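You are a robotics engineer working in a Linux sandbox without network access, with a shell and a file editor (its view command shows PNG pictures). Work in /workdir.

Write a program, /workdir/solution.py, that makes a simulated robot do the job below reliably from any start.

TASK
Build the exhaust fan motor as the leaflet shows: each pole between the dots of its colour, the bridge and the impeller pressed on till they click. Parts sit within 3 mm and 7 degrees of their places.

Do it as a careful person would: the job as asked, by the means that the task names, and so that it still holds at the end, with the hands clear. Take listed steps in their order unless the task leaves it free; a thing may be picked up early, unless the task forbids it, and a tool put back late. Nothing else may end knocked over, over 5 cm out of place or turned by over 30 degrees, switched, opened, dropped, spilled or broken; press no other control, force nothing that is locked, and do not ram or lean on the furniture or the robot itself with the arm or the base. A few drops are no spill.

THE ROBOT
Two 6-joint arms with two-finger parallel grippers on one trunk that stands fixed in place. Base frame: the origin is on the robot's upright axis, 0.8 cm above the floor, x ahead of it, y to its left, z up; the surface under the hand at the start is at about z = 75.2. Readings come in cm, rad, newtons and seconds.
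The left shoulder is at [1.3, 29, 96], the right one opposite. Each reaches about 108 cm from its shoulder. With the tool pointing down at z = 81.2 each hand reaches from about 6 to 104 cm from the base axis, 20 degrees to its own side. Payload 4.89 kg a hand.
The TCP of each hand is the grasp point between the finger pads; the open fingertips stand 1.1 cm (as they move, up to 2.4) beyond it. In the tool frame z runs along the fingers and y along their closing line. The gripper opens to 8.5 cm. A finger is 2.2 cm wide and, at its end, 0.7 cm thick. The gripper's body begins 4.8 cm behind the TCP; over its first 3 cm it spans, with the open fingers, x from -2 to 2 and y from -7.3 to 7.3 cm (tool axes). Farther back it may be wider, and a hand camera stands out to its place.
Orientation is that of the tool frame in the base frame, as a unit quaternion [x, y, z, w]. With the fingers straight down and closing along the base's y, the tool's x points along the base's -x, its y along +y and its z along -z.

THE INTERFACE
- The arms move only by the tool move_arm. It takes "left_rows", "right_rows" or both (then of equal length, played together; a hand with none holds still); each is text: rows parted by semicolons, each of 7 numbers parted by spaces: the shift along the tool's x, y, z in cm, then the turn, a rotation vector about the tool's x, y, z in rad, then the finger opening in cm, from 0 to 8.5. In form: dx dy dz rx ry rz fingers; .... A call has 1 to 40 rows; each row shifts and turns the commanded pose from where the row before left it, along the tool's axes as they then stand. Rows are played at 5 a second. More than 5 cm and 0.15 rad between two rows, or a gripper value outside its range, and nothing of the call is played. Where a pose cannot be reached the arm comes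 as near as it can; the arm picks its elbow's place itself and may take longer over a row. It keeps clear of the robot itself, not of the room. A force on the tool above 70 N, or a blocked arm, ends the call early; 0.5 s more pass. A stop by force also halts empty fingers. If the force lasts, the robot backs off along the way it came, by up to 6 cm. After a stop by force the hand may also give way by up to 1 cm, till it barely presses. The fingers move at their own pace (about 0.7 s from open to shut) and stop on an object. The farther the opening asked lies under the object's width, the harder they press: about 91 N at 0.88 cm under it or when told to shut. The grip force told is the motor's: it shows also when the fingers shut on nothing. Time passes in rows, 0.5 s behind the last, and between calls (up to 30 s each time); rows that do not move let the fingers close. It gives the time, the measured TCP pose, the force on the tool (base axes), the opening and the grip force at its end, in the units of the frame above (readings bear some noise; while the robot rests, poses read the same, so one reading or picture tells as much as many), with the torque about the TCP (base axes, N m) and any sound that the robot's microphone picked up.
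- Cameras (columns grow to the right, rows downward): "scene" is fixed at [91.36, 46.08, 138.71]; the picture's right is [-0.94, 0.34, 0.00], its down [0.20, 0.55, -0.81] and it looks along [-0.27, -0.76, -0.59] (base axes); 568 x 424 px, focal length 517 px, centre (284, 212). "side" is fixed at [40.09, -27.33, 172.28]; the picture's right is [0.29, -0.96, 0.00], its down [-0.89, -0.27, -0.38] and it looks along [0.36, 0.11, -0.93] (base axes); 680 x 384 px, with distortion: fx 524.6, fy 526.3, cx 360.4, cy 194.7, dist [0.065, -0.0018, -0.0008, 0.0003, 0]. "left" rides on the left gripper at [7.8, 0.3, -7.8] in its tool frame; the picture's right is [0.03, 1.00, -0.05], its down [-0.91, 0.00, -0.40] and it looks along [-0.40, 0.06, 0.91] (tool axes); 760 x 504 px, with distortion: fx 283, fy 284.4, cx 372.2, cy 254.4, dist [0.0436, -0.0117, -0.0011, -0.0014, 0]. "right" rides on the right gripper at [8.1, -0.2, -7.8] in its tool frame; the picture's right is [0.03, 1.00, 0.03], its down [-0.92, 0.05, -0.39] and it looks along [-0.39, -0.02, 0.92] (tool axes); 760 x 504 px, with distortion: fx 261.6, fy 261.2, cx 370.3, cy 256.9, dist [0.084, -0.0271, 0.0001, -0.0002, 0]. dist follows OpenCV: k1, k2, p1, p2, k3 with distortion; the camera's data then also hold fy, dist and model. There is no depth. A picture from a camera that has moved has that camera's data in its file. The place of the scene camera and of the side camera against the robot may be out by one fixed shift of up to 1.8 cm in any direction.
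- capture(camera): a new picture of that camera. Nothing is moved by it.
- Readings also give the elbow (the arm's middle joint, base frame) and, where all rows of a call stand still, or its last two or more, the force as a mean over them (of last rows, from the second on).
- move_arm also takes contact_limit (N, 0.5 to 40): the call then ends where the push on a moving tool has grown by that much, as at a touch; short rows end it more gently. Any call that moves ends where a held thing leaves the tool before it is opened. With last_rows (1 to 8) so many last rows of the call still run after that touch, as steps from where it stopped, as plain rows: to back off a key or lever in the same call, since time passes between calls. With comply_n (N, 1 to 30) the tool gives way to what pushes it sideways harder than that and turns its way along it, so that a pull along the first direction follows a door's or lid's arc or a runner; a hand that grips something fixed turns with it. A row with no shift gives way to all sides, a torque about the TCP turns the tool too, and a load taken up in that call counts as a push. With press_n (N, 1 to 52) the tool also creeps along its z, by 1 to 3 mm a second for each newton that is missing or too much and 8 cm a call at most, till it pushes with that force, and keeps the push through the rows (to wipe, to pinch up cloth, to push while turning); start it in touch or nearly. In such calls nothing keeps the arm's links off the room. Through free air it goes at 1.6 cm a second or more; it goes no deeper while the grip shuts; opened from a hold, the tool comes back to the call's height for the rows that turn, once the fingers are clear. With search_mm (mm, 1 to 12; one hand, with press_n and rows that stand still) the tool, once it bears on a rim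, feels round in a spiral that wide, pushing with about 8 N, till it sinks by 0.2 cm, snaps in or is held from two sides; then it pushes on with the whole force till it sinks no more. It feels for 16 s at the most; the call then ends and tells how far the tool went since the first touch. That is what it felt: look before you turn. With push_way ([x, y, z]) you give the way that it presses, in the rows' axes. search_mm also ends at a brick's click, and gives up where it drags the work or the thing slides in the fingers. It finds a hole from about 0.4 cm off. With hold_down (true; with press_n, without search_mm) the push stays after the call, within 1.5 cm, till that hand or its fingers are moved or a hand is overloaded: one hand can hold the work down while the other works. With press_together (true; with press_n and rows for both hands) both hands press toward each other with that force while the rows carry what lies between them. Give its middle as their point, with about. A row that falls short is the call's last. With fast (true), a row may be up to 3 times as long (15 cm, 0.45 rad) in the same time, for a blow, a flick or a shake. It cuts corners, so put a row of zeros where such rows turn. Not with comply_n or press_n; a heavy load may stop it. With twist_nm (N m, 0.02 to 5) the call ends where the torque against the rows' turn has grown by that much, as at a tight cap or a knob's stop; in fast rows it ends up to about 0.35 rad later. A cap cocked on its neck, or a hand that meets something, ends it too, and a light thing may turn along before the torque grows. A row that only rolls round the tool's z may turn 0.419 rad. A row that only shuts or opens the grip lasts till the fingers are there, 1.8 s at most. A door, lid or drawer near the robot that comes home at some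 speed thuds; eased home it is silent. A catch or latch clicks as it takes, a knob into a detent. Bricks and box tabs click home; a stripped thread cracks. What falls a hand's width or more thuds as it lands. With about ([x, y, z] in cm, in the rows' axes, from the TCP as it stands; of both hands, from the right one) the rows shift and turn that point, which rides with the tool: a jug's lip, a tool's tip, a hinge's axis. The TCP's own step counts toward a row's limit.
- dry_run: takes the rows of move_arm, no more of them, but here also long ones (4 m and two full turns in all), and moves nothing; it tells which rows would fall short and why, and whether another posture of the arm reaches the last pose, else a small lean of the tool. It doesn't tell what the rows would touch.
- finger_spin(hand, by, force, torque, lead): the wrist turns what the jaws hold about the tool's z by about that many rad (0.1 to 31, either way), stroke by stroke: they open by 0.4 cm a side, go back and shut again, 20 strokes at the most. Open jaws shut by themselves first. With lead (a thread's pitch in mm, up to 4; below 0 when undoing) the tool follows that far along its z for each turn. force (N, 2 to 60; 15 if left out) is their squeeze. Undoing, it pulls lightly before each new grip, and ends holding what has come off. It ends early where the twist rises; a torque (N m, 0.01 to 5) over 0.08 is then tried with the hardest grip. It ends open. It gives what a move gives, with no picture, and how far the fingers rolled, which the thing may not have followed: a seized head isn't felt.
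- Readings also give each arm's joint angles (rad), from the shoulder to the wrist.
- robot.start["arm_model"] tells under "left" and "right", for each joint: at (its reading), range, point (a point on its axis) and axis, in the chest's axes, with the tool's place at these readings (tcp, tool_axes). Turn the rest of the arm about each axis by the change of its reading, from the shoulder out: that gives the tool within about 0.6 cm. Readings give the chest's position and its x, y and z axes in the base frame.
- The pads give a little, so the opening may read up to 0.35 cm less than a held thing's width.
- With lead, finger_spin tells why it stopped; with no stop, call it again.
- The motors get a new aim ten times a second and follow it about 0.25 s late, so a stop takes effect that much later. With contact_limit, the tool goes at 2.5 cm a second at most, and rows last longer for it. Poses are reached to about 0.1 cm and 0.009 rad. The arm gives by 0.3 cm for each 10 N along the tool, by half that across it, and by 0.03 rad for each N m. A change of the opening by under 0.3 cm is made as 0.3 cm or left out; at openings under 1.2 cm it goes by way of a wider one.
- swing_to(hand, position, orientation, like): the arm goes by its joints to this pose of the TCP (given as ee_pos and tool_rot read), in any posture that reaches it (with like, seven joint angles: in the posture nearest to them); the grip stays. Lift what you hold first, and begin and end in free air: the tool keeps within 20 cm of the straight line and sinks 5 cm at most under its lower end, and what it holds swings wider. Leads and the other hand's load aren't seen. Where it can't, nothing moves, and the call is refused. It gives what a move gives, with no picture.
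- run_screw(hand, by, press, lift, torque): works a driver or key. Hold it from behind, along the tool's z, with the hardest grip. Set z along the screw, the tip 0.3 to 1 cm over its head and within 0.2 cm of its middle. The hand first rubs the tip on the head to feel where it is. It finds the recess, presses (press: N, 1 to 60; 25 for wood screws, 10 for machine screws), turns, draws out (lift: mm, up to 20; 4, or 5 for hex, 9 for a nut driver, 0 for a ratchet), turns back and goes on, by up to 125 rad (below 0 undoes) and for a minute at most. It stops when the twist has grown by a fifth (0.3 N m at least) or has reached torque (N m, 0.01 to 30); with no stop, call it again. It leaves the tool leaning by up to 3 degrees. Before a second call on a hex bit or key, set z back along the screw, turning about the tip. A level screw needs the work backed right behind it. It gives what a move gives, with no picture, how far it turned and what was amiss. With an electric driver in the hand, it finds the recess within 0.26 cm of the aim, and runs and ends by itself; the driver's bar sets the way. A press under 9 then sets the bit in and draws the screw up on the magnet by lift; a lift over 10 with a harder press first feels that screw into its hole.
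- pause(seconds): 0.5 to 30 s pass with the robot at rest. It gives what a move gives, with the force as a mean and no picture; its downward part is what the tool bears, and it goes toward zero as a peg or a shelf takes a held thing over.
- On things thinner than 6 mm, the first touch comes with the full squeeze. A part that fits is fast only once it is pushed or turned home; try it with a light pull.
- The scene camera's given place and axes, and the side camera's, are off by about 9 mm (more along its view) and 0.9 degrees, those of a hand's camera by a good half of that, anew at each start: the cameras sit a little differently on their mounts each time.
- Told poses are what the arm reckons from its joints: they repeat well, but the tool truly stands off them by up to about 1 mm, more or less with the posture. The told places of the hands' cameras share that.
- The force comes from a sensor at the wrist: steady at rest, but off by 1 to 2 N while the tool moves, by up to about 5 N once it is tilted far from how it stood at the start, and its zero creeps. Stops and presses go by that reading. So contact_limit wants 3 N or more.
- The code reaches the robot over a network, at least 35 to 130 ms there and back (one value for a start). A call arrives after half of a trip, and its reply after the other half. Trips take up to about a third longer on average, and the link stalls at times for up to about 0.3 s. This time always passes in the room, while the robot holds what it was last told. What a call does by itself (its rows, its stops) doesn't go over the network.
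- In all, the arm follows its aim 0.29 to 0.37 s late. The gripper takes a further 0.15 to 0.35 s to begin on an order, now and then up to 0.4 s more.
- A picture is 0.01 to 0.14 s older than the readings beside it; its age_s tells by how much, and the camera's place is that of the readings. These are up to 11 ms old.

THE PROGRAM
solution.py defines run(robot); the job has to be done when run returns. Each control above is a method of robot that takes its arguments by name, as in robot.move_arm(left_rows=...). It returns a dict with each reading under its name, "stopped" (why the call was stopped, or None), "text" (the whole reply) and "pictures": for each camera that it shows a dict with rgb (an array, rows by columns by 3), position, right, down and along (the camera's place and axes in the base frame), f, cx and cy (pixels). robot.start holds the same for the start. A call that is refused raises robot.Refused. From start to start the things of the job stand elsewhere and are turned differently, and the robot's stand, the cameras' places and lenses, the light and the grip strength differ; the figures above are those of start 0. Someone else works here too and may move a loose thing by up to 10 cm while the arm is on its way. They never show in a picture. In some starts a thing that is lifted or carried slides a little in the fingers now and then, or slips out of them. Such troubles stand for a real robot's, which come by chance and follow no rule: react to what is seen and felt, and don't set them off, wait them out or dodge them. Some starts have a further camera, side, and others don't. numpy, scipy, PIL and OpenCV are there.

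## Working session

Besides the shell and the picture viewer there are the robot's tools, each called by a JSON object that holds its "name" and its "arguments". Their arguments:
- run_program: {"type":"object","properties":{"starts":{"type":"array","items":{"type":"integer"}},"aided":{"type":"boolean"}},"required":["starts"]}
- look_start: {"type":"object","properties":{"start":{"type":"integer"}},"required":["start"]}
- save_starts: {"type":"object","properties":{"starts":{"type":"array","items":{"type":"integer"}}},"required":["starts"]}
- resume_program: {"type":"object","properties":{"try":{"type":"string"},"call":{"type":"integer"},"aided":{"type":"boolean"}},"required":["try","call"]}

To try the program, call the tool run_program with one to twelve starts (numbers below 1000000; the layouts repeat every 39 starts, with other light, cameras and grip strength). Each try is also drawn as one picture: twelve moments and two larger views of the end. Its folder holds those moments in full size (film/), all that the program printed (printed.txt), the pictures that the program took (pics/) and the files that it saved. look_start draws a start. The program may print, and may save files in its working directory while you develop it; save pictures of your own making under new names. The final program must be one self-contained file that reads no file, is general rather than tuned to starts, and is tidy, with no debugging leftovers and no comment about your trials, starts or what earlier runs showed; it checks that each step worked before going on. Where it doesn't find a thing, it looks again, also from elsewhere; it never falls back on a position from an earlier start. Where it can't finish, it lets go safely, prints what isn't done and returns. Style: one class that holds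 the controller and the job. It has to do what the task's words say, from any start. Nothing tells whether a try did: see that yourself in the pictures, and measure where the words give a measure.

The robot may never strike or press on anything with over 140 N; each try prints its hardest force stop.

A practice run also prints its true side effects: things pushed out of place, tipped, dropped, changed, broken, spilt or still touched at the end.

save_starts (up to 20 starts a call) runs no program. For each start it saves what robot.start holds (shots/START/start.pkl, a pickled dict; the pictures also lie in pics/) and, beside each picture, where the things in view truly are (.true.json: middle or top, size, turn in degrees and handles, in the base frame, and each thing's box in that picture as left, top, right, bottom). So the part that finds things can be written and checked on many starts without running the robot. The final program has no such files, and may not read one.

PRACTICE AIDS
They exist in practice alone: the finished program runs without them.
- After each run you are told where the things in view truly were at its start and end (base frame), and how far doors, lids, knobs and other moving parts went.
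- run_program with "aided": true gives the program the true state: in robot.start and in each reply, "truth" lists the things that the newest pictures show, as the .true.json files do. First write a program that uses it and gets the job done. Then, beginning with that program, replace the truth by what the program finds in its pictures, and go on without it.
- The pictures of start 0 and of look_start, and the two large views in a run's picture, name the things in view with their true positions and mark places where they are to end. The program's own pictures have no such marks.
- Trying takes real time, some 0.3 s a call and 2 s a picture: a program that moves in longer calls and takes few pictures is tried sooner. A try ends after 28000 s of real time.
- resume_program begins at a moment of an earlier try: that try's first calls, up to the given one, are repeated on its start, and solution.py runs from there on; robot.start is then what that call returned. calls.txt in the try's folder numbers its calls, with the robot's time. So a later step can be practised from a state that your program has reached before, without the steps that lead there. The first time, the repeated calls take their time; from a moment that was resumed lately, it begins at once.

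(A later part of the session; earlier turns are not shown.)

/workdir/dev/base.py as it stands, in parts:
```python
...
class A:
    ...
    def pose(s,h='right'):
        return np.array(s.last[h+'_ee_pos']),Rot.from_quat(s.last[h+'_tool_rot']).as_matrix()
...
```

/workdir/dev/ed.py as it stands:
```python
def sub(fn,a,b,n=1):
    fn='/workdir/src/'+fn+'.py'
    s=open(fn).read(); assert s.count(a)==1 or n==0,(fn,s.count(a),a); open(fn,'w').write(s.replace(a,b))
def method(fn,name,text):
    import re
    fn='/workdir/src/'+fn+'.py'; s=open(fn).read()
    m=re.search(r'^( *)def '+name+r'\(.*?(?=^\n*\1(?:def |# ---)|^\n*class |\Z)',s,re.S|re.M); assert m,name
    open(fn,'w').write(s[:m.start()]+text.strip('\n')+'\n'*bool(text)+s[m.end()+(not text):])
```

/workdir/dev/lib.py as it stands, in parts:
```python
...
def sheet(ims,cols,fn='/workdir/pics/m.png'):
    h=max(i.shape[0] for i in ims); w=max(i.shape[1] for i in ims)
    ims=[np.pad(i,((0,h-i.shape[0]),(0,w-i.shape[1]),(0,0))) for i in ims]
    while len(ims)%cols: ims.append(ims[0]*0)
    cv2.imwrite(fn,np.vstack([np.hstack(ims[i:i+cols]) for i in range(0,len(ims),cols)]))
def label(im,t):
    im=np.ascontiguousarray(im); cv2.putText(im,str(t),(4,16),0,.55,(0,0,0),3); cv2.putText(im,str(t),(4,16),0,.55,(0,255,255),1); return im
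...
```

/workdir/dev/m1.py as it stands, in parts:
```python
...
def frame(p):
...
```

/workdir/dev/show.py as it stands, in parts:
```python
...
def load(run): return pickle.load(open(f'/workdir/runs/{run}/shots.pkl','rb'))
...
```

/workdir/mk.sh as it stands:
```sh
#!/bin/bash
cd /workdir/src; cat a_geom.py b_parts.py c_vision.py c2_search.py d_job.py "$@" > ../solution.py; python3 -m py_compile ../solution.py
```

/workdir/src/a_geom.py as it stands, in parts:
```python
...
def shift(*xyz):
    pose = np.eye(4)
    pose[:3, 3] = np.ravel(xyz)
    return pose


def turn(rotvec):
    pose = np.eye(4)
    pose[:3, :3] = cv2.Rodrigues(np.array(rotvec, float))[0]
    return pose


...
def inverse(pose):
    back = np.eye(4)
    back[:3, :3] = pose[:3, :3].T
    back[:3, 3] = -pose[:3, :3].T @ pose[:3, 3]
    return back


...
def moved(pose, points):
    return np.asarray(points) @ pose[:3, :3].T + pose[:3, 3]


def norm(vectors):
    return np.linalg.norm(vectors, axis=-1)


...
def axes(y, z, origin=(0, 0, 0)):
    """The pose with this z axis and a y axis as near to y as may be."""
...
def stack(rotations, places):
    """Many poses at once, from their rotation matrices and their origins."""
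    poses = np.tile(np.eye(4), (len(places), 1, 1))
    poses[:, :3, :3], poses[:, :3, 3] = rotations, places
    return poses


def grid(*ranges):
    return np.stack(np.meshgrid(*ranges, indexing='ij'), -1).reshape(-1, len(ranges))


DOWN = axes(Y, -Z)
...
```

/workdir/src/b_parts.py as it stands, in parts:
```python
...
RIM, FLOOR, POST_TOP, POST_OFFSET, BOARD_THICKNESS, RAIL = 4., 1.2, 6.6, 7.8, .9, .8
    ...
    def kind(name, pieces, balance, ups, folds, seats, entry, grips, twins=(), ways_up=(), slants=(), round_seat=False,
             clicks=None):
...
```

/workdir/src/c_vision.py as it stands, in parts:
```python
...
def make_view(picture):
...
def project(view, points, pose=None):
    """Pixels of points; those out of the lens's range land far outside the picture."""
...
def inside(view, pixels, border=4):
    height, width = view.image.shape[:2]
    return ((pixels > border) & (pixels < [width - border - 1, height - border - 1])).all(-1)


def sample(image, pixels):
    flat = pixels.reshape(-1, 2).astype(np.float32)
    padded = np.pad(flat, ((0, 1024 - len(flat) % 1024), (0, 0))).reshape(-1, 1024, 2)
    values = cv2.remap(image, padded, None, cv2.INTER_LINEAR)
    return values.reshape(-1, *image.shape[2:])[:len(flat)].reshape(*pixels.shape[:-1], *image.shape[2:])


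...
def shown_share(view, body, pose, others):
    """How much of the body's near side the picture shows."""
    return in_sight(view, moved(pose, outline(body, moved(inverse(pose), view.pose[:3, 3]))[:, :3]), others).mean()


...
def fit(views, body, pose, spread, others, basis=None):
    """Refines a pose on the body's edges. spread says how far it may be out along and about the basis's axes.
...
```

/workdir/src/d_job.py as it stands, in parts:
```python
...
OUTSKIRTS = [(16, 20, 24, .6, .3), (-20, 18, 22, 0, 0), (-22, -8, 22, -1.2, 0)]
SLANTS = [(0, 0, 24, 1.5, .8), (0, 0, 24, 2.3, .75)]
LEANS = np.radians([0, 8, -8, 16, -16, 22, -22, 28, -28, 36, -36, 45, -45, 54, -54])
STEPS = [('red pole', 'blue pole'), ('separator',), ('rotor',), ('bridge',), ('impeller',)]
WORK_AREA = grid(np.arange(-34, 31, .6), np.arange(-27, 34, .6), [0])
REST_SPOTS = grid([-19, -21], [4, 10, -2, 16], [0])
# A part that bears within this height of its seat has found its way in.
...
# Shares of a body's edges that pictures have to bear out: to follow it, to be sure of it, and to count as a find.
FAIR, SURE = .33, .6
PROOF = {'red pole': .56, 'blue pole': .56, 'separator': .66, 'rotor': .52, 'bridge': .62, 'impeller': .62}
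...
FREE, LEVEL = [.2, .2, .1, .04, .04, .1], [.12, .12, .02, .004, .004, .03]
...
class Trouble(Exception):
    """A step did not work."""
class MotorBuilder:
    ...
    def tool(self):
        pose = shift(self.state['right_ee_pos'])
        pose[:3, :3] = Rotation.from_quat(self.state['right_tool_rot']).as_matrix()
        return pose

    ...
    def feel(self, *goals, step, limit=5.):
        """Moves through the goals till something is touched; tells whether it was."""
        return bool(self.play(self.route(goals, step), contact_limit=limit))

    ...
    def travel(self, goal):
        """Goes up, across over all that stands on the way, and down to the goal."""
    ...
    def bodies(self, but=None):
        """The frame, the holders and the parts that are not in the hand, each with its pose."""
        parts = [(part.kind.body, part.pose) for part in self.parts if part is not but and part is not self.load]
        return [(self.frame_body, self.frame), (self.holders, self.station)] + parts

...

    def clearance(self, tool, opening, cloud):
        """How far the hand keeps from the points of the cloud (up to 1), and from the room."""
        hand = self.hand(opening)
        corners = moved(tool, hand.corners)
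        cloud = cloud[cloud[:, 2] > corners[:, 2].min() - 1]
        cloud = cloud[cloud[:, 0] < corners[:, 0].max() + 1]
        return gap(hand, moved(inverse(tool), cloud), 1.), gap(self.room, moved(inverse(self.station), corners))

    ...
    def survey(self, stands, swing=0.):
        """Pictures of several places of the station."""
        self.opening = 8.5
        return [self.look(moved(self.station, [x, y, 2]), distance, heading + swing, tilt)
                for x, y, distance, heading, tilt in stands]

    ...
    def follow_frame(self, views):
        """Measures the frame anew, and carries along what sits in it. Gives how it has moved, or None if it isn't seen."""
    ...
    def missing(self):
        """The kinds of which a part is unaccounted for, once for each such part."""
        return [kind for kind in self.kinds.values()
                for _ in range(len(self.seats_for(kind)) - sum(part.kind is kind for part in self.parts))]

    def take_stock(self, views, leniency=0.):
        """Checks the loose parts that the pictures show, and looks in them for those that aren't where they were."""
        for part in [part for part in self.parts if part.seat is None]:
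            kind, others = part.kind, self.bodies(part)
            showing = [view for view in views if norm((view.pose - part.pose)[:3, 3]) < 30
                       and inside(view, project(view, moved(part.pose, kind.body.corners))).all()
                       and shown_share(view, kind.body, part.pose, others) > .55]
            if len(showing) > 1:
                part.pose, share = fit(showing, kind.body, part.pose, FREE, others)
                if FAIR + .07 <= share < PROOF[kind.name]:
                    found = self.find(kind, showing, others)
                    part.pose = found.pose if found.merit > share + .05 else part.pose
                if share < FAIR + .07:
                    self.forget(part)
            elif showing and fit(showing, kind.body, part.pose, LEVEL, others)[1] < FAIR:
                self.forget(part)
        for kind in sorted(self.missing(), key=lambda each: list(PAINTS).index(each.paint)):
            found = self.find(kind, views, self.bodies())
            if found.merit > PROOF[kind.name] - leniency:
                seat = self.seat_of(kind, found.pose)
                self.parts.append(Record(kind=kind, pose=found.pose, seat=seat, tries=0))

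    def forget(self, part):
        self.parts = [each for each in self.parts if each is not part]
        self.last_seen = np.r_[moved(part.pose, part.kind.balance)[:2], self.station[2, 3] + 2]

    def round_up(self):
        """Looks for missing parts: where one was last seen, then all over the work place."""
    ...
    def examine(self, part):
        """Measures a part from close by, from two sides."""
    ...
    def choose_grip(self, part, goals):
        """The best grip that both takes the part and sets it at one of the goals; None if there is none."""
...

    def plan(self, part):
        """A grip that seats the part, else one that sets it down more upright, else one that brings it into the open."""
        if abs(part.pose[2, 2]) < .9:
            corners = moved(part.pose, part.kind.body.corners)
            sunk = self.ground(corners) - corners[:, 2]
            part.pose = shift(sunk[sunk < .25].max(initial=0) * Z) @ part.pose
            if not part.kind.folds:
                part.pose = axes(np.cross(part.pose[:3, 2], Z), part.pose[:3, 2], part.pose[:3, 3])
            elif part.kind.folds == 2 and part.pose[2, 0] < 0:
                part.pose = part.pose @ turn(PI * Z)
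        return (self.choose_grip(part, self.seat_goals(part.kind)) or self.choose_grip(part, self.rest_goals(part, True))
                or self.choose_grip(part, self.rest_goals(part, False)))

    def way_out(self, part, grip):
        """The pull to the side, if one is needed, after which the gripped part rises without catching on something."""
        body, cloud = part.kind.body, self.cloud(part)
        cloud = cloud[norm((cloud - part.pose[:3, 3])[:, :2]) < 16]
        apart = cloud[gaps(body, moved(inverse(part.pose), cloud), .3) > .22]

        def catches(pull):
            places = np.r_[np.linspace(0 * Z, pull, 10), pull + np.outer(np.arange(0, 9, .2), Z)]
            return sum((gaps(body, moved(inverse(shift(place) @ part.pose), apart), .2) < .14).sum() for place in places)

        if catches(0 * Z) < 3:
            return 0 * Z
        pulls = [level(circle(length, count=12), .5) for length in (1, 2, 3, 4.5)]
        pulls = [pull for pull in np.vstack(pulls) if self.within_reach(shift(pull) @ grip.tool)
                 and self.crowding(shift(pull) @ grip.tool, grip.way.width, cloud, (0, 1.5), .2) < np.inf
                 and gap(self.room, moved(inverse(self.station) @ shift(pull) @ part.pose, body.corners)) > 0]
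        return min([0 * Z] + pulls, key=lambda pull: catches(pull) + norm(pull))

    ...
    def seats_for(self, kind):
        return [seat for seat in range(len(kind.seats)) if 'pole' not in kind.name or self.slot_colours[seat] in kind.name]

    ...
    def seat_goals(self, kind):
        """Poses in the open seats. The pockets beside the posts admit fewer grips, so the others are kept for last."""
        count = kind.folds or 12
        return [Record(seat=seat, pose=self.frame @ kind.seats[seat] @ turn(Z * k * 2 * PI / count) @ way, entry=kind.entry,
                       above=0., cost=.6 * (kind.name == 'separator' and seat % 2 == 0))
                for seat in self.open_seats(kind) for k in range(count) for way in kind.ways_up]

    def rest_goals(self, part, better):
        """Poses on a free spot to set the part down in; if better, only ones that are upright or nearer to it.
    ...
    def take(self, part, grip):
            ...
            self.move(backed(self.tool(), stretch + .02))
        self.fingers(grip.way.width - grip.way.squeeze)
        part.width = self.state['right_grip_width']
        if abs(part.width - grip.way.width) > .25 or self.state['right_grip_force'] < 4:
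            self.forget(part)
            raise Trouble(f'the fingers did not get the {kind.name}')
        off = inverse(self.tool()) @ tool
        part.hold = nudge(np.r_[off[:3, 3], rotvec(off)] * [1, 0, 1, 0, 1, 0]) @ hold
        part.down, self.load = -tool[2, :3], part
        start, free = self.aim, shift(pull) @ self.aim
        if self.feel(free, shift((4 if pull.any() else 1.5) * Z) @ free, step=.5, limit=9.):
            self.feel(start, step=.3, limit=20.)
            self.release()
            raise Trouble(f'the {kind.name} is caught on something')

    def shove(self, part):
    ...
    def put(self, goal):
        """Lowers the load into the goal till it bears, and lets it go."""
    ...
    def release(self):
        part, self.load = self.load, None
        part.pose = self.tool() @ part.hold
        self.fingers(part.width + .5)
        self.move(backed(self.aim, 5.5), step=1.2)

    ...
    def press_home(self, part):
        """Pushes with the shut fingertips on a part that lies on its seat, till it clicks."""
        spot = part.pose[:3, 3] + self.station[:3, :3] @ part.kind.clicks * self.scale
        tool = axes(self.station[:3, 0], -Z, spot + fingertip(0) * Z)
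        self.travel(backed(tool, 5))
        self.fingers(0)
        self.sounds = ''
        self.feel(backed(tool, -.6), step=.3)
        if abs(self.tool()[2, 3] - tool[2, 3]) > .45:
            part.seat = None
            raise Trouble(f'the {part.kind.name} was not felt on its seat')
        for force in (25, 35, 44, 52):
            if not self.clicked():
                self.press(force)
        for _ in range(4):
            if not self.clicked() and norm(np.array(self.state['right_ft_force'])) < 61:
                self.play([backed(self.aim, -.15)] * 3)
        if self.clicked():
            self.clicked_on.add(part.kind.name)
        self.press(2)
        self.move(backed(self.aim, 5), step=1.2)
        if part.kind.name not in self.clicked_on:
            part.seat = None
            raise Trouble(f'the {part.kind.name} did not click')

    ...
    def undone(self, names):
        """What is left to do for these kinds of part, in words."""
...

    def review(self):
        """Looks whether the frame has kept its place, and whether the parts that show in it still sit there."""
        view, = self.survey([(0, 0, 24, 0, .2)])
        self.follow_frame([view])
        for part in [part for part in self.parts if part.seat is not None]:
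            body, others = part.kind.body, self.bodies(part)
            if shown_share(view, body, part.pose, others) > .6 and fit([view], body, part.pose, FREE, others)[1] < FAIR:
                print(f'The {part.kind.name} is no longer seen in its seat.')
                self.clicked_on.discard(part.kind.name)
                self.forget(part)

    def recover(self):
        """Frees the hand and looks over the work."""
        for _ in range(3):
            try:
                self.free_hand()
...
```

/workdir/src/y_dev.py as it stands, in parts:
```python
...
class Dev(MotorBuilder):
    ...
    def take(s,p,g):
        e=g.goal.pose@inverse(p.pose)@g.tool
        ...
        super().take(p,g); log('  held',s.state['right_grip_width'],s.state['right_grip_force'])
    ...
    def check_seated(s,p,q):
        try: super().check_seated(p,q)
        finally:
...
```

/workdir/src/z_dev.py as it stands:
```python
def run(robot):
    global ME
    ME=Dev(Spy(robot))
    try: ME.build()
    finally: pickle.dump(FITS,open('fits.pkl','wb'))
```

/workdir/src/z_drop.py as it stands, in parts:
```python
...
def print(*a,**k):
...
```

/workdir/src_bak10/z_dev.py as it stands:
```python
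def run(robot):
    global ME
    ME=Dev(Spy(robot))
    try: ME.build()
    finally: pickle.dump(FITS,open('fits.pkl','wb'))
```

View /workdir/pics/m.png

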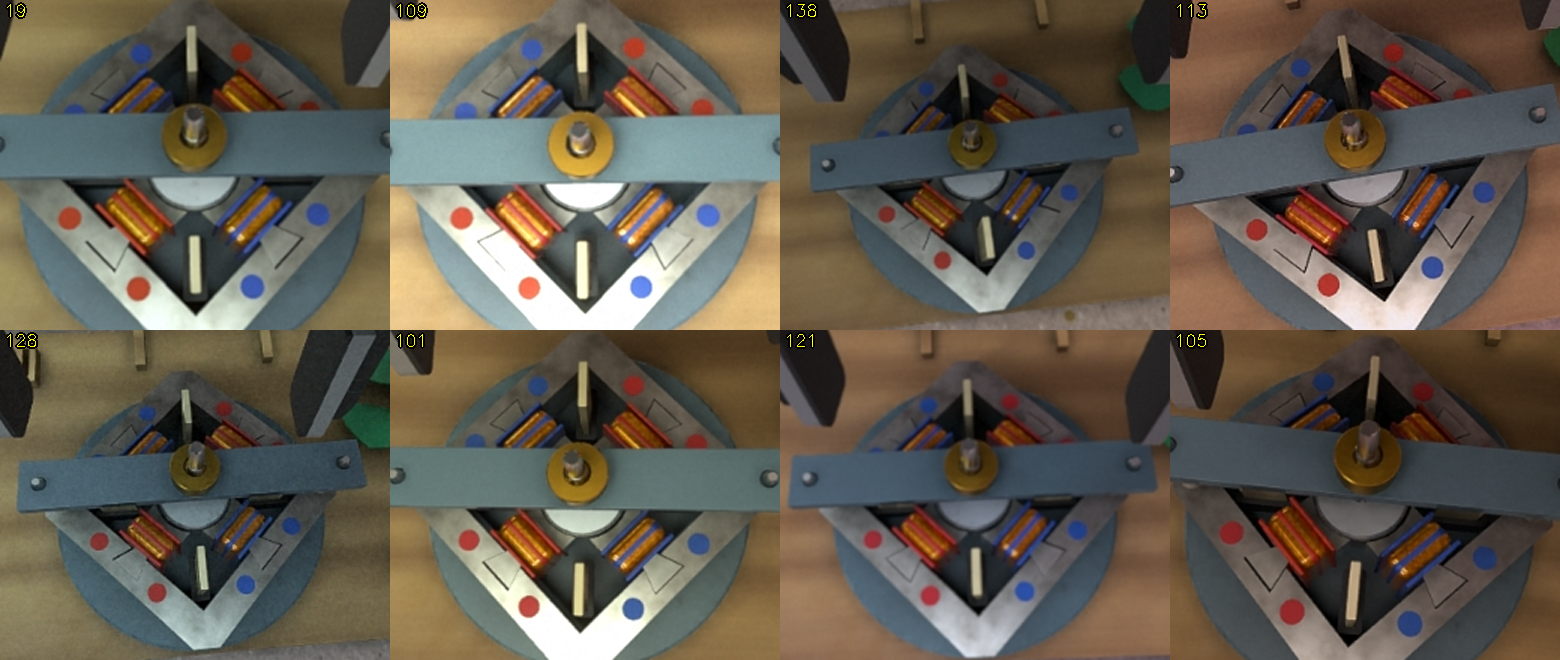

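```bash
cd /workdir && cp -r src src_bak11 && cd dev && cat > e41.py <<'EOF'
from ed import *
sub('d_job',"REST_SPOTS = grid([-19, -21], [4, 10, -2, 16], [0])","REST_SPOTS = np.r_[grid([-19, -21], [4, 10, -2, 16], [0]), grid([-13, -4, 4], [22, 14], [0])]")
sub('d_job','''    def plan(self, part):
        """A grip that seats the part, else one that sets it down more upright, else one that brings it into the open."""''',
'''    def plan(self, part, due=True):
        """A grip that seats a part that is due, else one that sets it down more upright, else just in the open."""''')
sub('d_job',"""        return (self.choose_grip(part, self.seat_goals(part.kind)) or self.choose_grip(part, self.rest_goals(part, True))
                or self.choose_grip(part, self.rest_goals(part, False)))""","""        return ((self.choose_grip(part, self.seat_goals(part.kind)) if due else None)
                or self.choose_grip(part, self.rest_goals(part, True))
                or self.choose_grip(part, self.rest_goals(part, False)))""")
sub('d_job',"        if catches(0 * Z) < 3:","        if part.seat is not None or catches(0 * Z) < 3:")
sub('d_job',"        part.down, self.load = -tool[2, :3], part\n","        part.down, part.seat, self.load = -tool[2, :3], None, part\n")
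sub('d_job',"FREE, others)[1] < FAIR:\n                print","FREE, others)[1] < FAINT:\n                print")
sub('d_job',"FAIR, SURE = .33, .6","FAINT, FAIR, SURE = .25, .33, .6")
method('d_job','advance','''    def make_room(self, stray):
        """Sets aside one of the parts put in last, if the stray one lies deep between them; tells whether it did."""
        x, y, z = self.place_of(stray)
        layers = [[part for part in self.parts if part.seat is not None and part.kind.name in step] for step in STEPS]
        if np.hypot(x, y) > 7 or z > RIM + .7 or self.clicked_on or not any(layers):
            return False
        for part in sorted(next(filter(None, layers[::-1])), key=lambda each: norm(self.place_of(each) - [x, y, z])):
            grip = self.plan(part, due=False)
            if grip:
                self.take(part, grip)
                self.put(grip.goal)
                return True
        return False

    def next_part(self, names):
        """A part that has fallen into the frame, else the handiest loose one of these kinds."""
        def price(part):
            grip = self.plan(part, part.kind.name in names)
            return (grip.cost if grip else 99) + part.tries

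        loose = [part for part in self.parts if part.seat is None]
        choice = [part for part in loose if norm(self.place_of(part)[:2]) < 7]
        choice = choice or [part for part in loose if part.kind.name in names]
        if not choice:
            raise Trouble(f'no further {names[0].split()[-1]} was found')
        return min(choice, key=price) if len(choice) > 1 else choice[0]

    def advance(self, names):
        """Brings one part of these kinds into its seat, or a step nearer to it."""
        for part in self.parts:
            if part.kind.name in names and part.kind.clicks and part.seat is not None:
                return self.press_home(part)
        self.round_up()
        part = self.next_part(names)
        part.tries += 1
        self.examine(part)
        grip = self.plan(part, part.kind.name in names)
        if not grip or (self.misses > 2 and abs(part.pose[2, 2]) < .98):
            self.misses = 0
            return self.make_room(part) or self.shove(part)
        self.misses += 1
        self.take(part, grip)
        self.misses = 0
        self.put(grip.goal)
        if grip.goal.above:
            self.forget(part)
        return None if grip.goal.seat is None else self.check_seated(part, grip.goal.pose)
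''')
sub('d_job','''    def clearance(self, tool, opening, cloud):''','''    def place_of(self, part):
        """The part's balance point in the frame's axes, at the kit's nominal size."""
        return moved(inverse(self.frame) @ part.pose, part.kind.balance) / self.scale

    def clearance(self, tool, opening, cloud):''')
EOF
python3 e41.py; cd ..; cat > src/z_last1.py <<'EOF'
_gb=MotorBuilder.get_bearings
def gb(s):
    v=_gb(s)
    for k in s.kinds.values():
        if k.name not in LOOSE:
            for seat in s.seats_for(k): s.parts.append(Record(kind=k,pose=s.frame@k.seats[seat],seat=seat,tries=0))
            if k.clicks: s.clicked_on.add(k.name)
    return v
MotorBuilder.get_bearings=gb
LOOSE=['impeller']
EOF
./mk.sh y_dev.py z_dev.py
```

```text
(no output)
```

{"name": "resume_program", "arguments": {"try": "019_start14", "call": 300}}

```text
start 14: the program ran to its end; ended at 1979 s after 354 calls; force stops 0; side effects: none; picture: runs/026_start14/film.png
truly, at the start (base frame, cm): red wound pole middle [76.1, -27.5, 78.1], turned 49.0 degrees; fibre separator middle [85.6, -22.6, 78.5], turned -170.0 degrees; blue wound pole middle [67.6, -27.2, 78.1], turned 167.0 degrees; fibre separator middle [86.9, -25.7, 78.5], turned 179.0 degrees; red wound pole middle [75.7, -20.4, 78.1], turned 91.0 degrees; fibre separator middle [86.2, -28.0, 78.5], turned 175.0 degrees; blue wound pole middle [67.3, -22.6, 78.1], turned 166.0 degrees; fibre separator middle [84.9, -33.3, 78.5], turned 169.0 degrees; cage rotor middle [58.0, -53.0, 80.0], turned 83.0 degrees; bearing bridge middle [86.1, -44.4, 77.7], turned -95.0 degrees; green impeller middle [78.0, -58.9, 77.6], turned 175.0 degrees; right pause button middle [70.5,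 -10.2, 76.3], slid to -0.0 (shut 0.0, open 0.4); right start button middle [71.4, -4.5, 76.3], slid to -0.0 (shut 0.0, open 0.4); right emergency stop head middle [73.7, -7.5, 77.7], turned to -0.0 degrees (shut 0.0, open 45.0); right emergency stop middle [73.7, -7.5, 77.2], slid to -0.0 (shut 0.0, open 0.5); small green screwdriver middle [69.8, 8.6, 81.4], turned -7.0 degrees
truly, at the end (base frame, cm): red wound pole middle [70.9, -38.4, 79.2], turned 130.0 degrees; fibre separator middle [77.9, -41.8, 79.7], turned -5.0 degrees; blue wound pole middle [76.4, -38.8, 79.2], turned 40.0 degrees; fibre separator middle [73.0, -45.9, 79.7], turned 85.0 degrees; red wound pole middle [75.9, -44.4, 79.2], turned -50.0 degrees; fibre separator middle [73.8, -36.9, 79.7], turned 85.0 degrees; blue wound pole middle [70.4, -43.9, 79.2], turned -141.0 degrees; fibre separator middle [68.9, -41.0, 79.7], turned 175.0 degrees; cage rotor middle [73.4, -41.3, 81.3], turned 106.0 degrees; bearing bridge middle [73.4, -41.3, 83.2], turned -95.0 degrees; green impeller middle [73.4, -41.5, 85.7], turned -95.0 degrees; motor frame middle [73.4, -41.3, 79.8], turned -95.0 degrees; exhaust fan board middle [76.4, -41.6, 76.4], turned -95.0 degrees; right pause button middle [70.5, -10.2, 76.3], slid to -0.0 (shut 0.0, open 0.4); right emergency stop head middle [73.7, -7.5, 77.7], turned to -0.0 degrees (shut 0.0, open 45.0); right emergency stop middle [73.7, -7.5, 77.2], slid to -0.0 (shut 0.0, open 0.5)
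truly, parts that move: right pause button slides from 0 (shut) to 4 (open) mm: -0 at the start, -0 to -0 on the way, -0 at the end; right start button slides from 0 (shut) to 4 (open) mm: -0 at the start, -0 to -0 on the way, -0 at the end; right emergency stop head turns from 0 (shut) to 45 (open) degrees: -0 at the start, -0 to -0 on the way, -0 at the end; right emergency stop slides from 0 (shut) to 5 (open) mm: -0 at the start, -0 to -0 on the way, -0 at the end
Setback: the red pole slipped out of the fingers.
The motor is built.
```

```bash
cd /workdir && r=$(ls runs | tail -1); echo $r; ./sm.sh $((10#${r:0:3})) 14 | grep -v "fit examine\|take_stock\|rotor \[.*share 0.[5-9]" | cut -c1-170; grep "== take" runs/$r/log.txt | cut -c1-110
```

```text
026_start14
   find rotor in 12: -14.28 -13.10 -0.81 / -0.9 0.2 7.0 merit 0.61 10s
== take separator #29 from -4.48 -0.03 1.08 / -0.1 3.1 -179.9 seat None c7.9 w0.38 o1.0 tip[ 0.1 -0.   4.3] t8/8 r-0.1/-0.2
== take separator #44 from -0.04 -4.54 1.11 / -0.1 -0.3 -89.9 seat None c7.8 w0.38 o1.0 tip[ 0.4 -0.   4. ] t0/0 r1.4/0.1
== take separator #59 from 0 4.50 1.09 / -0.2 -0.3 90.2 seat None c7.9 w0.38 o1.0 tip[ 0.4 -0.   4.1] t0/0 r1.5/0.0
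== take blue pole #74 from -2.45 -2.65 1.07 / 0 -0.2 -136.2 seat None c7.6 w1.73 o2.9 tip[-0.   0.   3.4] t0/0 r0.7/-0.0
   find separator in 2: 0.20 2.21 1.45 / -8.4 -108.4 136.4 merit 0.67 3s
== take red pole #89 from -2.49 2.58 1.10 / -0.5 0.7 136.0 seat None c7.7 w2.89 o4.1 tip[-0.  0.  3.] t8/9 r0.7/0.2
== take red pole #104 from 2.54 -2.52 1.16 / 0 -0.9 -44.6 seat None c7.4 w1.73 o2.9 tip[-0.   0.   3.2] t1/0 r-0.9/0.0
   find separator in 2: -0.43 -2.49 2.14 / -92.5 5.7 -4.3 merit 0.63 3s
== take separator #119 from -0.43 -2.49 2.14 / 7.9 127.3 121.5 seat None c14.0 w2.12 o2.7 tip[-0.   0.1  1.4] t8/11 r1.5/1.5
   hold separator [126] [0.66, 0.7, 0.69, 0.69, 0.54, 0.38, 0.36]
   find separator in 2: -12.67 11.71 -0.38 / -9.6 118.2 131.8 merit 0.64 3s
  #155 t1518.0 {'contact_limit': 9.0} at [70.66, -27.01, 83.12] off 0 F [-1.0, 0.0, 0.0] g 1.12 0.1 ['stopped in row 5 : the held thing left the tool']
!! SETBACK 155 the red pole slipped out of the fingers
   find red pole in 3: -4.04 14.02 0 / 0.2 -0.4 -85.7 merit 0.80 2s
   find separator in 2: 3.87 13.99 0.05 / 0.0 0.2 5.1 merit 0.65 3s
   hold separator [248] [0.86, 0.91, 0.65, 0.65, 0.57, 0.58, 0.52]
== take separator #257 from -12.81 11.69 -0.61 / -90.8 -3.9 3.3 seat None c13.3 w2.12 o3.3 tip[ 0.  -0.7  1.1] t54/35 r1.0/-0.2
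   hold separator [265] [0.73, 0.8, 0.78, 0.46, 0.41, 0.38, 0.29, 0.53, 0.34, 0.37, 0.37, 0.32, 0.33]
   find separator in 2: -19.17 3.92 -0.81 / -0.5 -0.2 94.0 merit 0.77 1s
   find rotor in 2: -14.20 -12.98 -0.68 / -0.6 -0.6 133.7 merit 0.55 3s
  #319 t1897.9 {'press_n': 9} at [73.33, -41.47, 84.51] off 0 F [-4.2, -0.3, 6.2] g 2.48 43.2 ['heard: snap']
  #349 t1966.0 {'press_n': 44} at [73.48, -41.37, 89.43] off 0 F [-8.8, 1.5, 43.1] g 0.0 42.8 ['heard: snap']
== take separator #29 from -4.48 -0.03 1.08 / -0.1 3.1 -179.9 seat None c7.9 w0.38 o1.0 tip[ 0.1 -0.   4.3] t8
== take separator #44 from -0.04 -4.54 1.11 / -0.1 -0.3 -89.9 seat None c7.8 w0.38 o1.0 tip[ 0.4 -0.   4. ] t0
== take separator #59 from 0.00 4.50 1.09 / -0.2 -0.3 90.2 seat None c7.9 w0.38 o1.0 tip[ 0.4 -0.   4.1] t0/0 
== take blue pole #74 from -2.45 -2.65 1.07 / -0.0 -0.2 -136.2 seat None c7.6 w1.73 o2.9 tip[-0.   0.   3.4] t
== take red pole #89 from -2.49 2.58 1.10 / -0.5 0.7 136.0 seat None c7.7 w2.89 o4.1 tip[-0.  0.  3.] t8/9 r0.
== take red pole #104 from 2.54 -2.52 1.16 / -0.0 -0.9 -44.6 seat None c7.4 w1.73 o2.9 tip[-0.   0.   3.2] t1/
== take separator #119 from -0.43 -2.49 2.14 / 7.9 127.3 121.5 seat None c14.0 w2.12 o2.7 tip[-0.   0.1  1.4] 
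== take blue pole #134 from -21.01 10.12 -0.72 / 0.5 -0.7 -85.2 seat 2 c1.1 w1.73 o2.9 tip[-0.   0.   3.2] t0/
== take red pole #150 from -3.96 14.07 0.16 / 0.4 -0.3 -85.0 seat 3 c1.2 w1.73 o2.9 tip[0.  0.  3.2] t0/1 r0.0
== take red pole #169 from -18.89 -2.02 -0.77 / -1.5 -0.5 155.2 seat 1 c2.4 w1.73 o2.9 tip[-0.  -0.   3.2] t1/
== take red pole #185 from -4.03 14.06 0.14 / 0.7 -0.7 -85.7 seat 3 c1.1 w1.73 o2.9 tip[0.  0.  3.2] t0/1 r0.0
== take separator #205 from 4.00 13.97 0.11 / 0.0 -0.5 -174.7 seat 1 c1.0 w0.38 o1.6 tip[-0.   0.   3.8] t0/0 
== take separator #223 from -19.09 15.99 -0.69 / -0.2 0.1 5.3 seat 3 c1.0 w0.38 o1.6 tip[-0.   0.   3.8] t0/0 
== take separator #241 from -19.10 4.00 -0.69 / 0.1 -1.8 -174.3 seat 2 c1.5 w0.38 o1.6 tip[-0.   0.   3.8] t1/
== take separator #257 from -12.81 11.69 -0.61 / -90.8 -3.9 3.3 seat None c13.3 w2.12 o3.3 tip[ 0.  -0.7  1.1]
== take separator #273 from -19.17 3.92 -0.81 / -0.5 -0.2 94.0 seat 0 c1.7 w0.38 o1.6 tip[-0.  -0.   3.8] t0/0
== take rotor #291 from -14.22 -13.01 -0.77 / -0.2 -0.3 7.1 seat 0 c1.1 w0.96 o2.2 tip[-0.   0.   5.2] t8/8 r0
== take bridge #309 from 13.07 -1.91 0.74 / -0.1 -0.8 0.1 seat 0 c1.4 w2.50 o3.7 tip[-0.  -0.  -0.1] t1/0 r1.5
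== take impeller #329 from 6.42 -17.08 0.07 / 0.0 0.3 36.0 seat 0 c2.5 w3.27 o4.5 tip[-0.  -0.1  1.5] t16/16 r
```

```bash
cd /workdir/dev && cat > t33.py <<'EOF'
from lib import *
ims=[]; seen=set()
for st in sorted(int(x) for x in os.listdir('/workdir/shots') if x.isdigit())[::-1]:
    S=pickle.load(open(f'/workdir/shots/{st}/start.pkl','rb'))
    if 'side' not in S['pictures'] or st%39 in seen: continue
    v=make_view(S['pictures']['side']); th=[]
    for c in ('right','scene','left'): th+=json.load(open(f'/workdir/shots/{st}/pics/000_{c}.true.json'))['things']
    g=lambda n:next(t for t in th if t['name']==n)
    b=g('bearing bridge'); z0=g('green impeller')['foot_top_z'][0]
    station=shift(*b['centre'][:2],z0)@turn(Z*np.radians(b['yaw']+90))@shift(-13.7,2,0)
    u,w=np.meshgrid(np.linspace(20,-28,300),np.linspace(1,0,200)); P=np.stack([18.5+18*w,u,-1+29*w],-1)
    px=project(v,moved(station,P.reshape(-1,3)))
    if inside(v,px).mean()<.85: continue
    seen.add(st%39); ims.append(label(sample(v.image,px).reshape(200,300,3)[...,::-1].astype(np.uint8),st))
print(len(ims),sorted(seen)); sheet(ims[:30],6)
EOF
python3 t33.py
```

```text
30 [0, 1, 2, 3, 4, 6, 7, 8, 9, 10, 11, 12, 13, 14, 15, 16, 17, 18, 19, 22, 23, 25, 26, 27, 28, 31, 33, 34, 36, 38]
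```

View /workdir/pics/m.png

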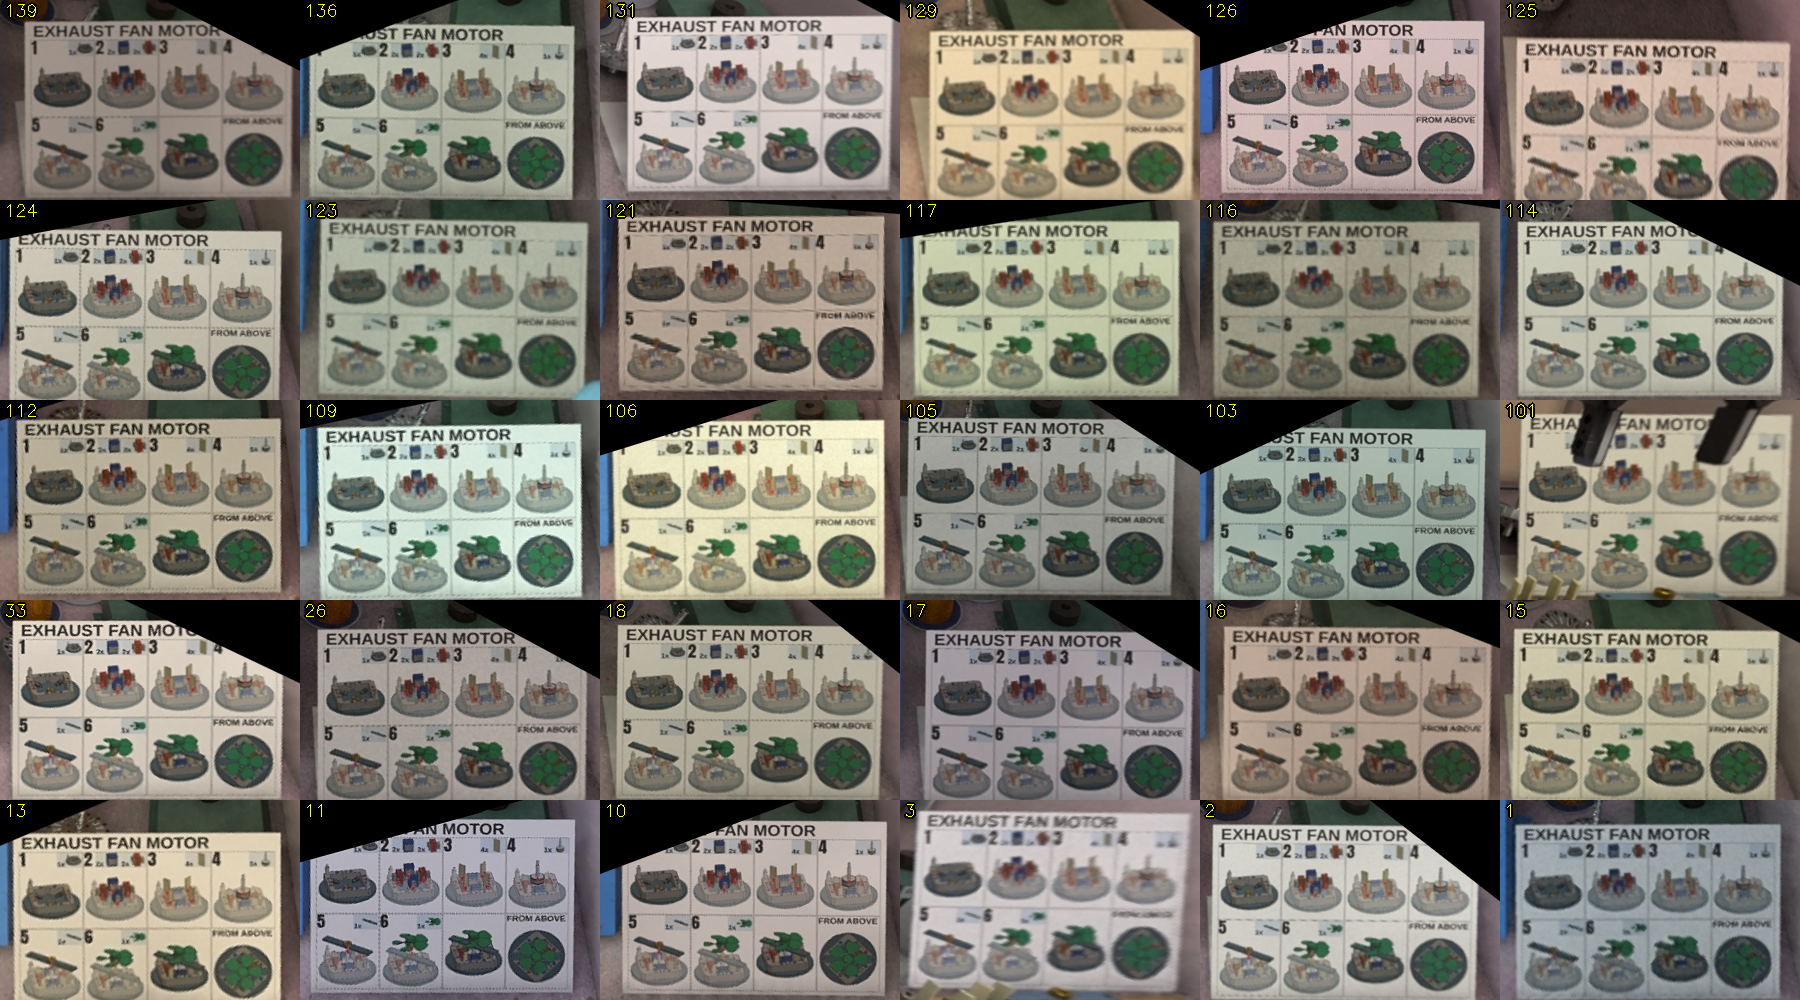

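```bash
cd /workdir/dev && cat > e42.py <<'EOF'
from ed import *
method('d_job','review','''    def review(self):
        """Looks where the frame stands and, unless a missing part may hide them, whether the parts still sit in it."""
        for stand in OVERVIEWS:
            view, = self.survey([stand])
            if self.follow_frame([view]) is not None:
                break
        for part in sorted(self.seated(), key=lambda each: -each.pose[2, 3]):
            body, others = part.kind.body, self.bodies(part)
            if self.missing() or shown_share(view, body, part.pose, others) < .6:
                continue
            if fit([view], body, part.pose, FREE, others)[1] < FAINT:
                print(f'The {part.kind.name} is no longer seen in its seat.')
                self.clicked_on.discard(part.kind.name)
                self.forget(part)
''')
sub('d_job',"SLANTS = [","OVERVIEWS = [(0, 0, 24, 0, .2), (0, 0, 26, 1.3, 0), (0, 0, 26, -1.3, 0)]\nSLANTS = [")
sub('d_job','''    def place_of(self, part):''','''    def seated(self):
        return [part for part in self.parts if part.seat is not None]

    def loose(self):
        return [part for part in self.parts if part.seat is None]

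    def place_of(self, part):''')
sub('d_job',"""        for part in self.parts:
            if part.seat is not None:
                part.pose = change @ part.pose
""","""        for part in self.seated():
            part.pose = change @ part.pose
""")
sub('d_job',"for part in [part for part in self.parts if part.seat is None]:","for part in self.loose():")
sub('d_job',"[part for part in self.parts if part.seat is not None and part.kind.name in step]","[part for part in self.seated() if part.kind.name in step]")
sub('d_job',"""        loose = [part for part in self.parts if part.seat is None]
        choice = [part for part in loose if norm(self.place_of(part)[:2]) < 7]
        choice = choice or [part for part in loose if""","""        choice = [part for part in self.loose() if norm(self.place_of(part)[:2]) < 7]
        choice = choice or [part for part in self.loose() if""")
sub('d_job',"""        for part in self.parts:
            if part.kind.name in names and part.kind.clicks and part.seat is not None:""","""        for part in self.seated():
            if part.kind.name in names and part.kind.clicks:""")
sub('d_job',"""self.station[:3, :3] @ part.kind.clicks * self.scale
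        tool = axes(self.station[:3, 0], -Z""","""self.frame[:3, :3] @ part.kind.clicks * self.scale
        tool = axes(self.frame[:3, 0], -Z""")
method('d_job','build','''    def retire(self):
        """Sets down whatever is still held, right under the hand, and takes the hand away from the work."""
        if self.load:
            self.feel(shift(-25 * Z) @ self.aim, step=.3)
            self.release()
        if self.kinds:
            self.travel(self.station @ shift(-20, 8, 26) @ DOWN)

    def build(self):
        for stage in (self.assemble, self.retire):
            try:
                stage()
            except (Trouble, self.robot.Refused) as trouble:
                print(f'Stopped: {trouble}.')
        left = self.undone(self.kinds) if self.kinds else ['nothing is built']
        print('Not done: ' + '; '.join(left) + '.' if left else 'The motor is built.')
''')
EOF
python3 e42.py; cd ..; tail -25 src/d_job.py; awk 'length>120 {print FILENAME":"FNR":"$0}' src/[a-d]*.py | sed 's/src\///'
```

```text
            try:
                self.advance(step)
                if not self.undone(step):
                    self.review()
            except Trouble as trouble:
                print(f'Setback: {trouble}.')
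                setbacks[step] += 1
                self.recover()

    def retire(self):
        """Sets down whatever is still held, right under the hand, and takes the hand away from the work."""
        if self.load:
            self.feel(shift(-25 * Z) @ self.aim, step=.3)
            self.release()
        if self.kinds:
            self.travel(self.station @ shift(-20, 8, 26) @ DOWN)

    def build(self):
        for stage in (self.assemble, self.retire):
            try:
                stage()
            except (Trouble, self.robot.Refused) as trouble:
                print(f'Stopped: {trouble}.')
        left = self.undone(self.kinds) if self.kinds else ['nothing is built']
        print('Not done: ' + '; '.join(left) + '.' if left else 'The motor is built.')
a_geom.py:151:    return [(kind, moved(pose, rows) if kind == 'solid' else np.c_[moved(pose, rows[:, :3]), rows[:, 3:] @ pose[:3, :3].T])
a_geom.py:196:        near = np.flatnonzero(squares - points @ (2 * piece.middle) < (piece.radius + far) ** 2 - piece.middle @ piece.middle)
b_parts.py:17:    side += line(level([[6.6, -5.6], [6.6, 5.6], [5.6, 6.6]], RIM), pitch=.4) + prism(rectangle(5.95, 6.6, -2, 2), FLOOR, RIM)
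b_parts.py:24:    pieces = ring(1.16, 1.85) + ring(9., 1., pitch=.6) + prism(circle(8.9), 0, FLOOR - .15, pitch=.7) + prism(circle(1.15), 1, 1.85)
b_parts.py:85:    return Record(axis=np.array(axis, float), width=width, spots=np.array(spots, float), face=face, cost=cost, squeeze=squeeze)
b_parts.py:107:        return Record(name=name, body=body, balance=balance, ups=ups, folds=folds, grips=grips, twins=twins, clicks=clicks,
b_parts.py:110:                      paint=next(each for each in PAINTS if each in body.paint), aspects=aspects(body, balance), slants=slants)
b_parts.py:125:                       grip(X, 2.2, [[0, 0, z] for z in (3.9, 4.5, 1.1, .5)], grid([0], span(-.2, .2), span(0, 5)), 1.5, .45),
b_parts.py:126:                       grip(Z, 5., grid([0, -.6, .6], [0], [2.5]), grid(span(-1.1, 1.1), span(-.2, .2), [2.5]), 3., .45)],
b_parts.py:129:                      [grip(axis, 1., [[0, 0, 5.4]], grid([0], [0], span(3.5, 7.8)), 0, .9) for axis in spokes], round_seat=True))
b_parts.py:139:                      + [grip(moved(blade, Y), 4.4, moved(blade, [[4.6, 0, 1.8], [4., 0, 1.3]]), moved(blade, chord), 5., .7)
b_parts.py:159:             (rectangle(-90, 60, -60, WALL), -20, 120), (rectangle(-8, 0, 28.5, 90), -20, 4), (rectangle(0, 60, 30.3, 90), -20, 4),
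c2_search.py:5:# A paint's ranges of log(red / green) and log(green / blue), taken against the board's wood, and how soft their ends are.
c2_search.py:9:SEEN_FROM = Rotation.from_euler('yz', np.c_[np.arccos(np.linspace(-.995, .995, 200)), 2.39996 * np.arange(200)]).apply(Z)
c2_search.py:22:        view.maps['paint'] = np.array([np.clip(np.minimum(np.minimum(a - a0, a1 - a), np.minimum(b - b0, b1 - b)) / soft + .5, 0, 1)
c2_search.py:84:            edges = (doubled[..., 0] * (ty * ty - tx * tx) - doubled[..., 1] * (2 * tx * ty)) / (tx * tx + ty * ty + 1e-6)
c_vision.py:11:                  centre=np.array([picture['cx'], picture['cy']]), lens=np.array(picture.get('dist', np.zeros(5)), float))
c_vision.py:23:    bent = np.stack([x * gain + 2 * p1 * x * y + p2 * (r + 2 * x * x), y * gain + p1 * (r + 2 * y * y) + 2 * p2 * x * y], -1)
c_vision.py:130:            return np.concatenate([misfit(view, match, pivot @ nudge(six) @ rest) for view, match in zip(views, matches)])
d_job.py:34:    return np.all([gaps(body, moved(inverse(pose), points), .3) > .12 for body, pose in others] + [np.ones(len(points))], 0)
d_job.py:144:        """Moves through the goals in free air. A push leaves the arm's own aim off the tool: that is made up for here."""
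d_job.py:287:        self.wood = np.median(np.vstack([sample(tint(view), project(view, board[in_sight(view, board)])) for view in views]), 0)
d_job.py:310:        """Measures the frame anew, and carries along what sits in it. Gives how it has moved, or None if it isn't seen."""
d_job.py:317:                pose, share = max((pose, share), fit(views, self.frame_body, start, LEVEL, []), key=lambda entry: entry[1])
d_job.py:358:        """Poses of the balance point at any height and slant, as of a part that leans on something or sticks in a seat."""
d_job.py:364:                  for z in np.arange(0, kind.entry + .5, .3) for angle in np.arange(0, 1.3 if kind.round_seat else .1, .1)]
d_job.py:466:            for sign, lean, *spot in (np.r_[side, spot] for side in grid([1, -1], LEANS) for spot in moved(part.pose, way.spots)):
d_job.py:550:            return sum((gaps(body, moved(inverse(shift(place) @ part.pose), apart), .2) < .14).sum() for place in places)
d_job.py:582:                                             for tool in (shift(length * way) @ start for length in np.linspace(0, SHOVE, 4))):
d_job.py:589:        return [seat for seat in range(len(kind.seats)) if 'pole' not in kind.name or self.slot_colours[seat] in kind.name]
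d_job.py:598:        return [Record(seat=seat, pose=self.frame @ kind.seats[seat] @ turn(Z * k * 2 * PI / count) @ way, entry=kind.entry,
d_job.py:605:        A lying part is best left with its top end away from the wall. One that is let go aslant is held by its upper end.
d_job.py:618:                cost = 10 - 4 * up[2] - 1.5 * pose[1, 2] + 9 * aslant * max(-pose[0, 2], 0) + (up[2] < 0) * abs(pose[0, 1])
d_job.py:682:        """Finds how the load sits in the fingers. It may have slid the way that its weight pulled; if in doubt, any way."""
```

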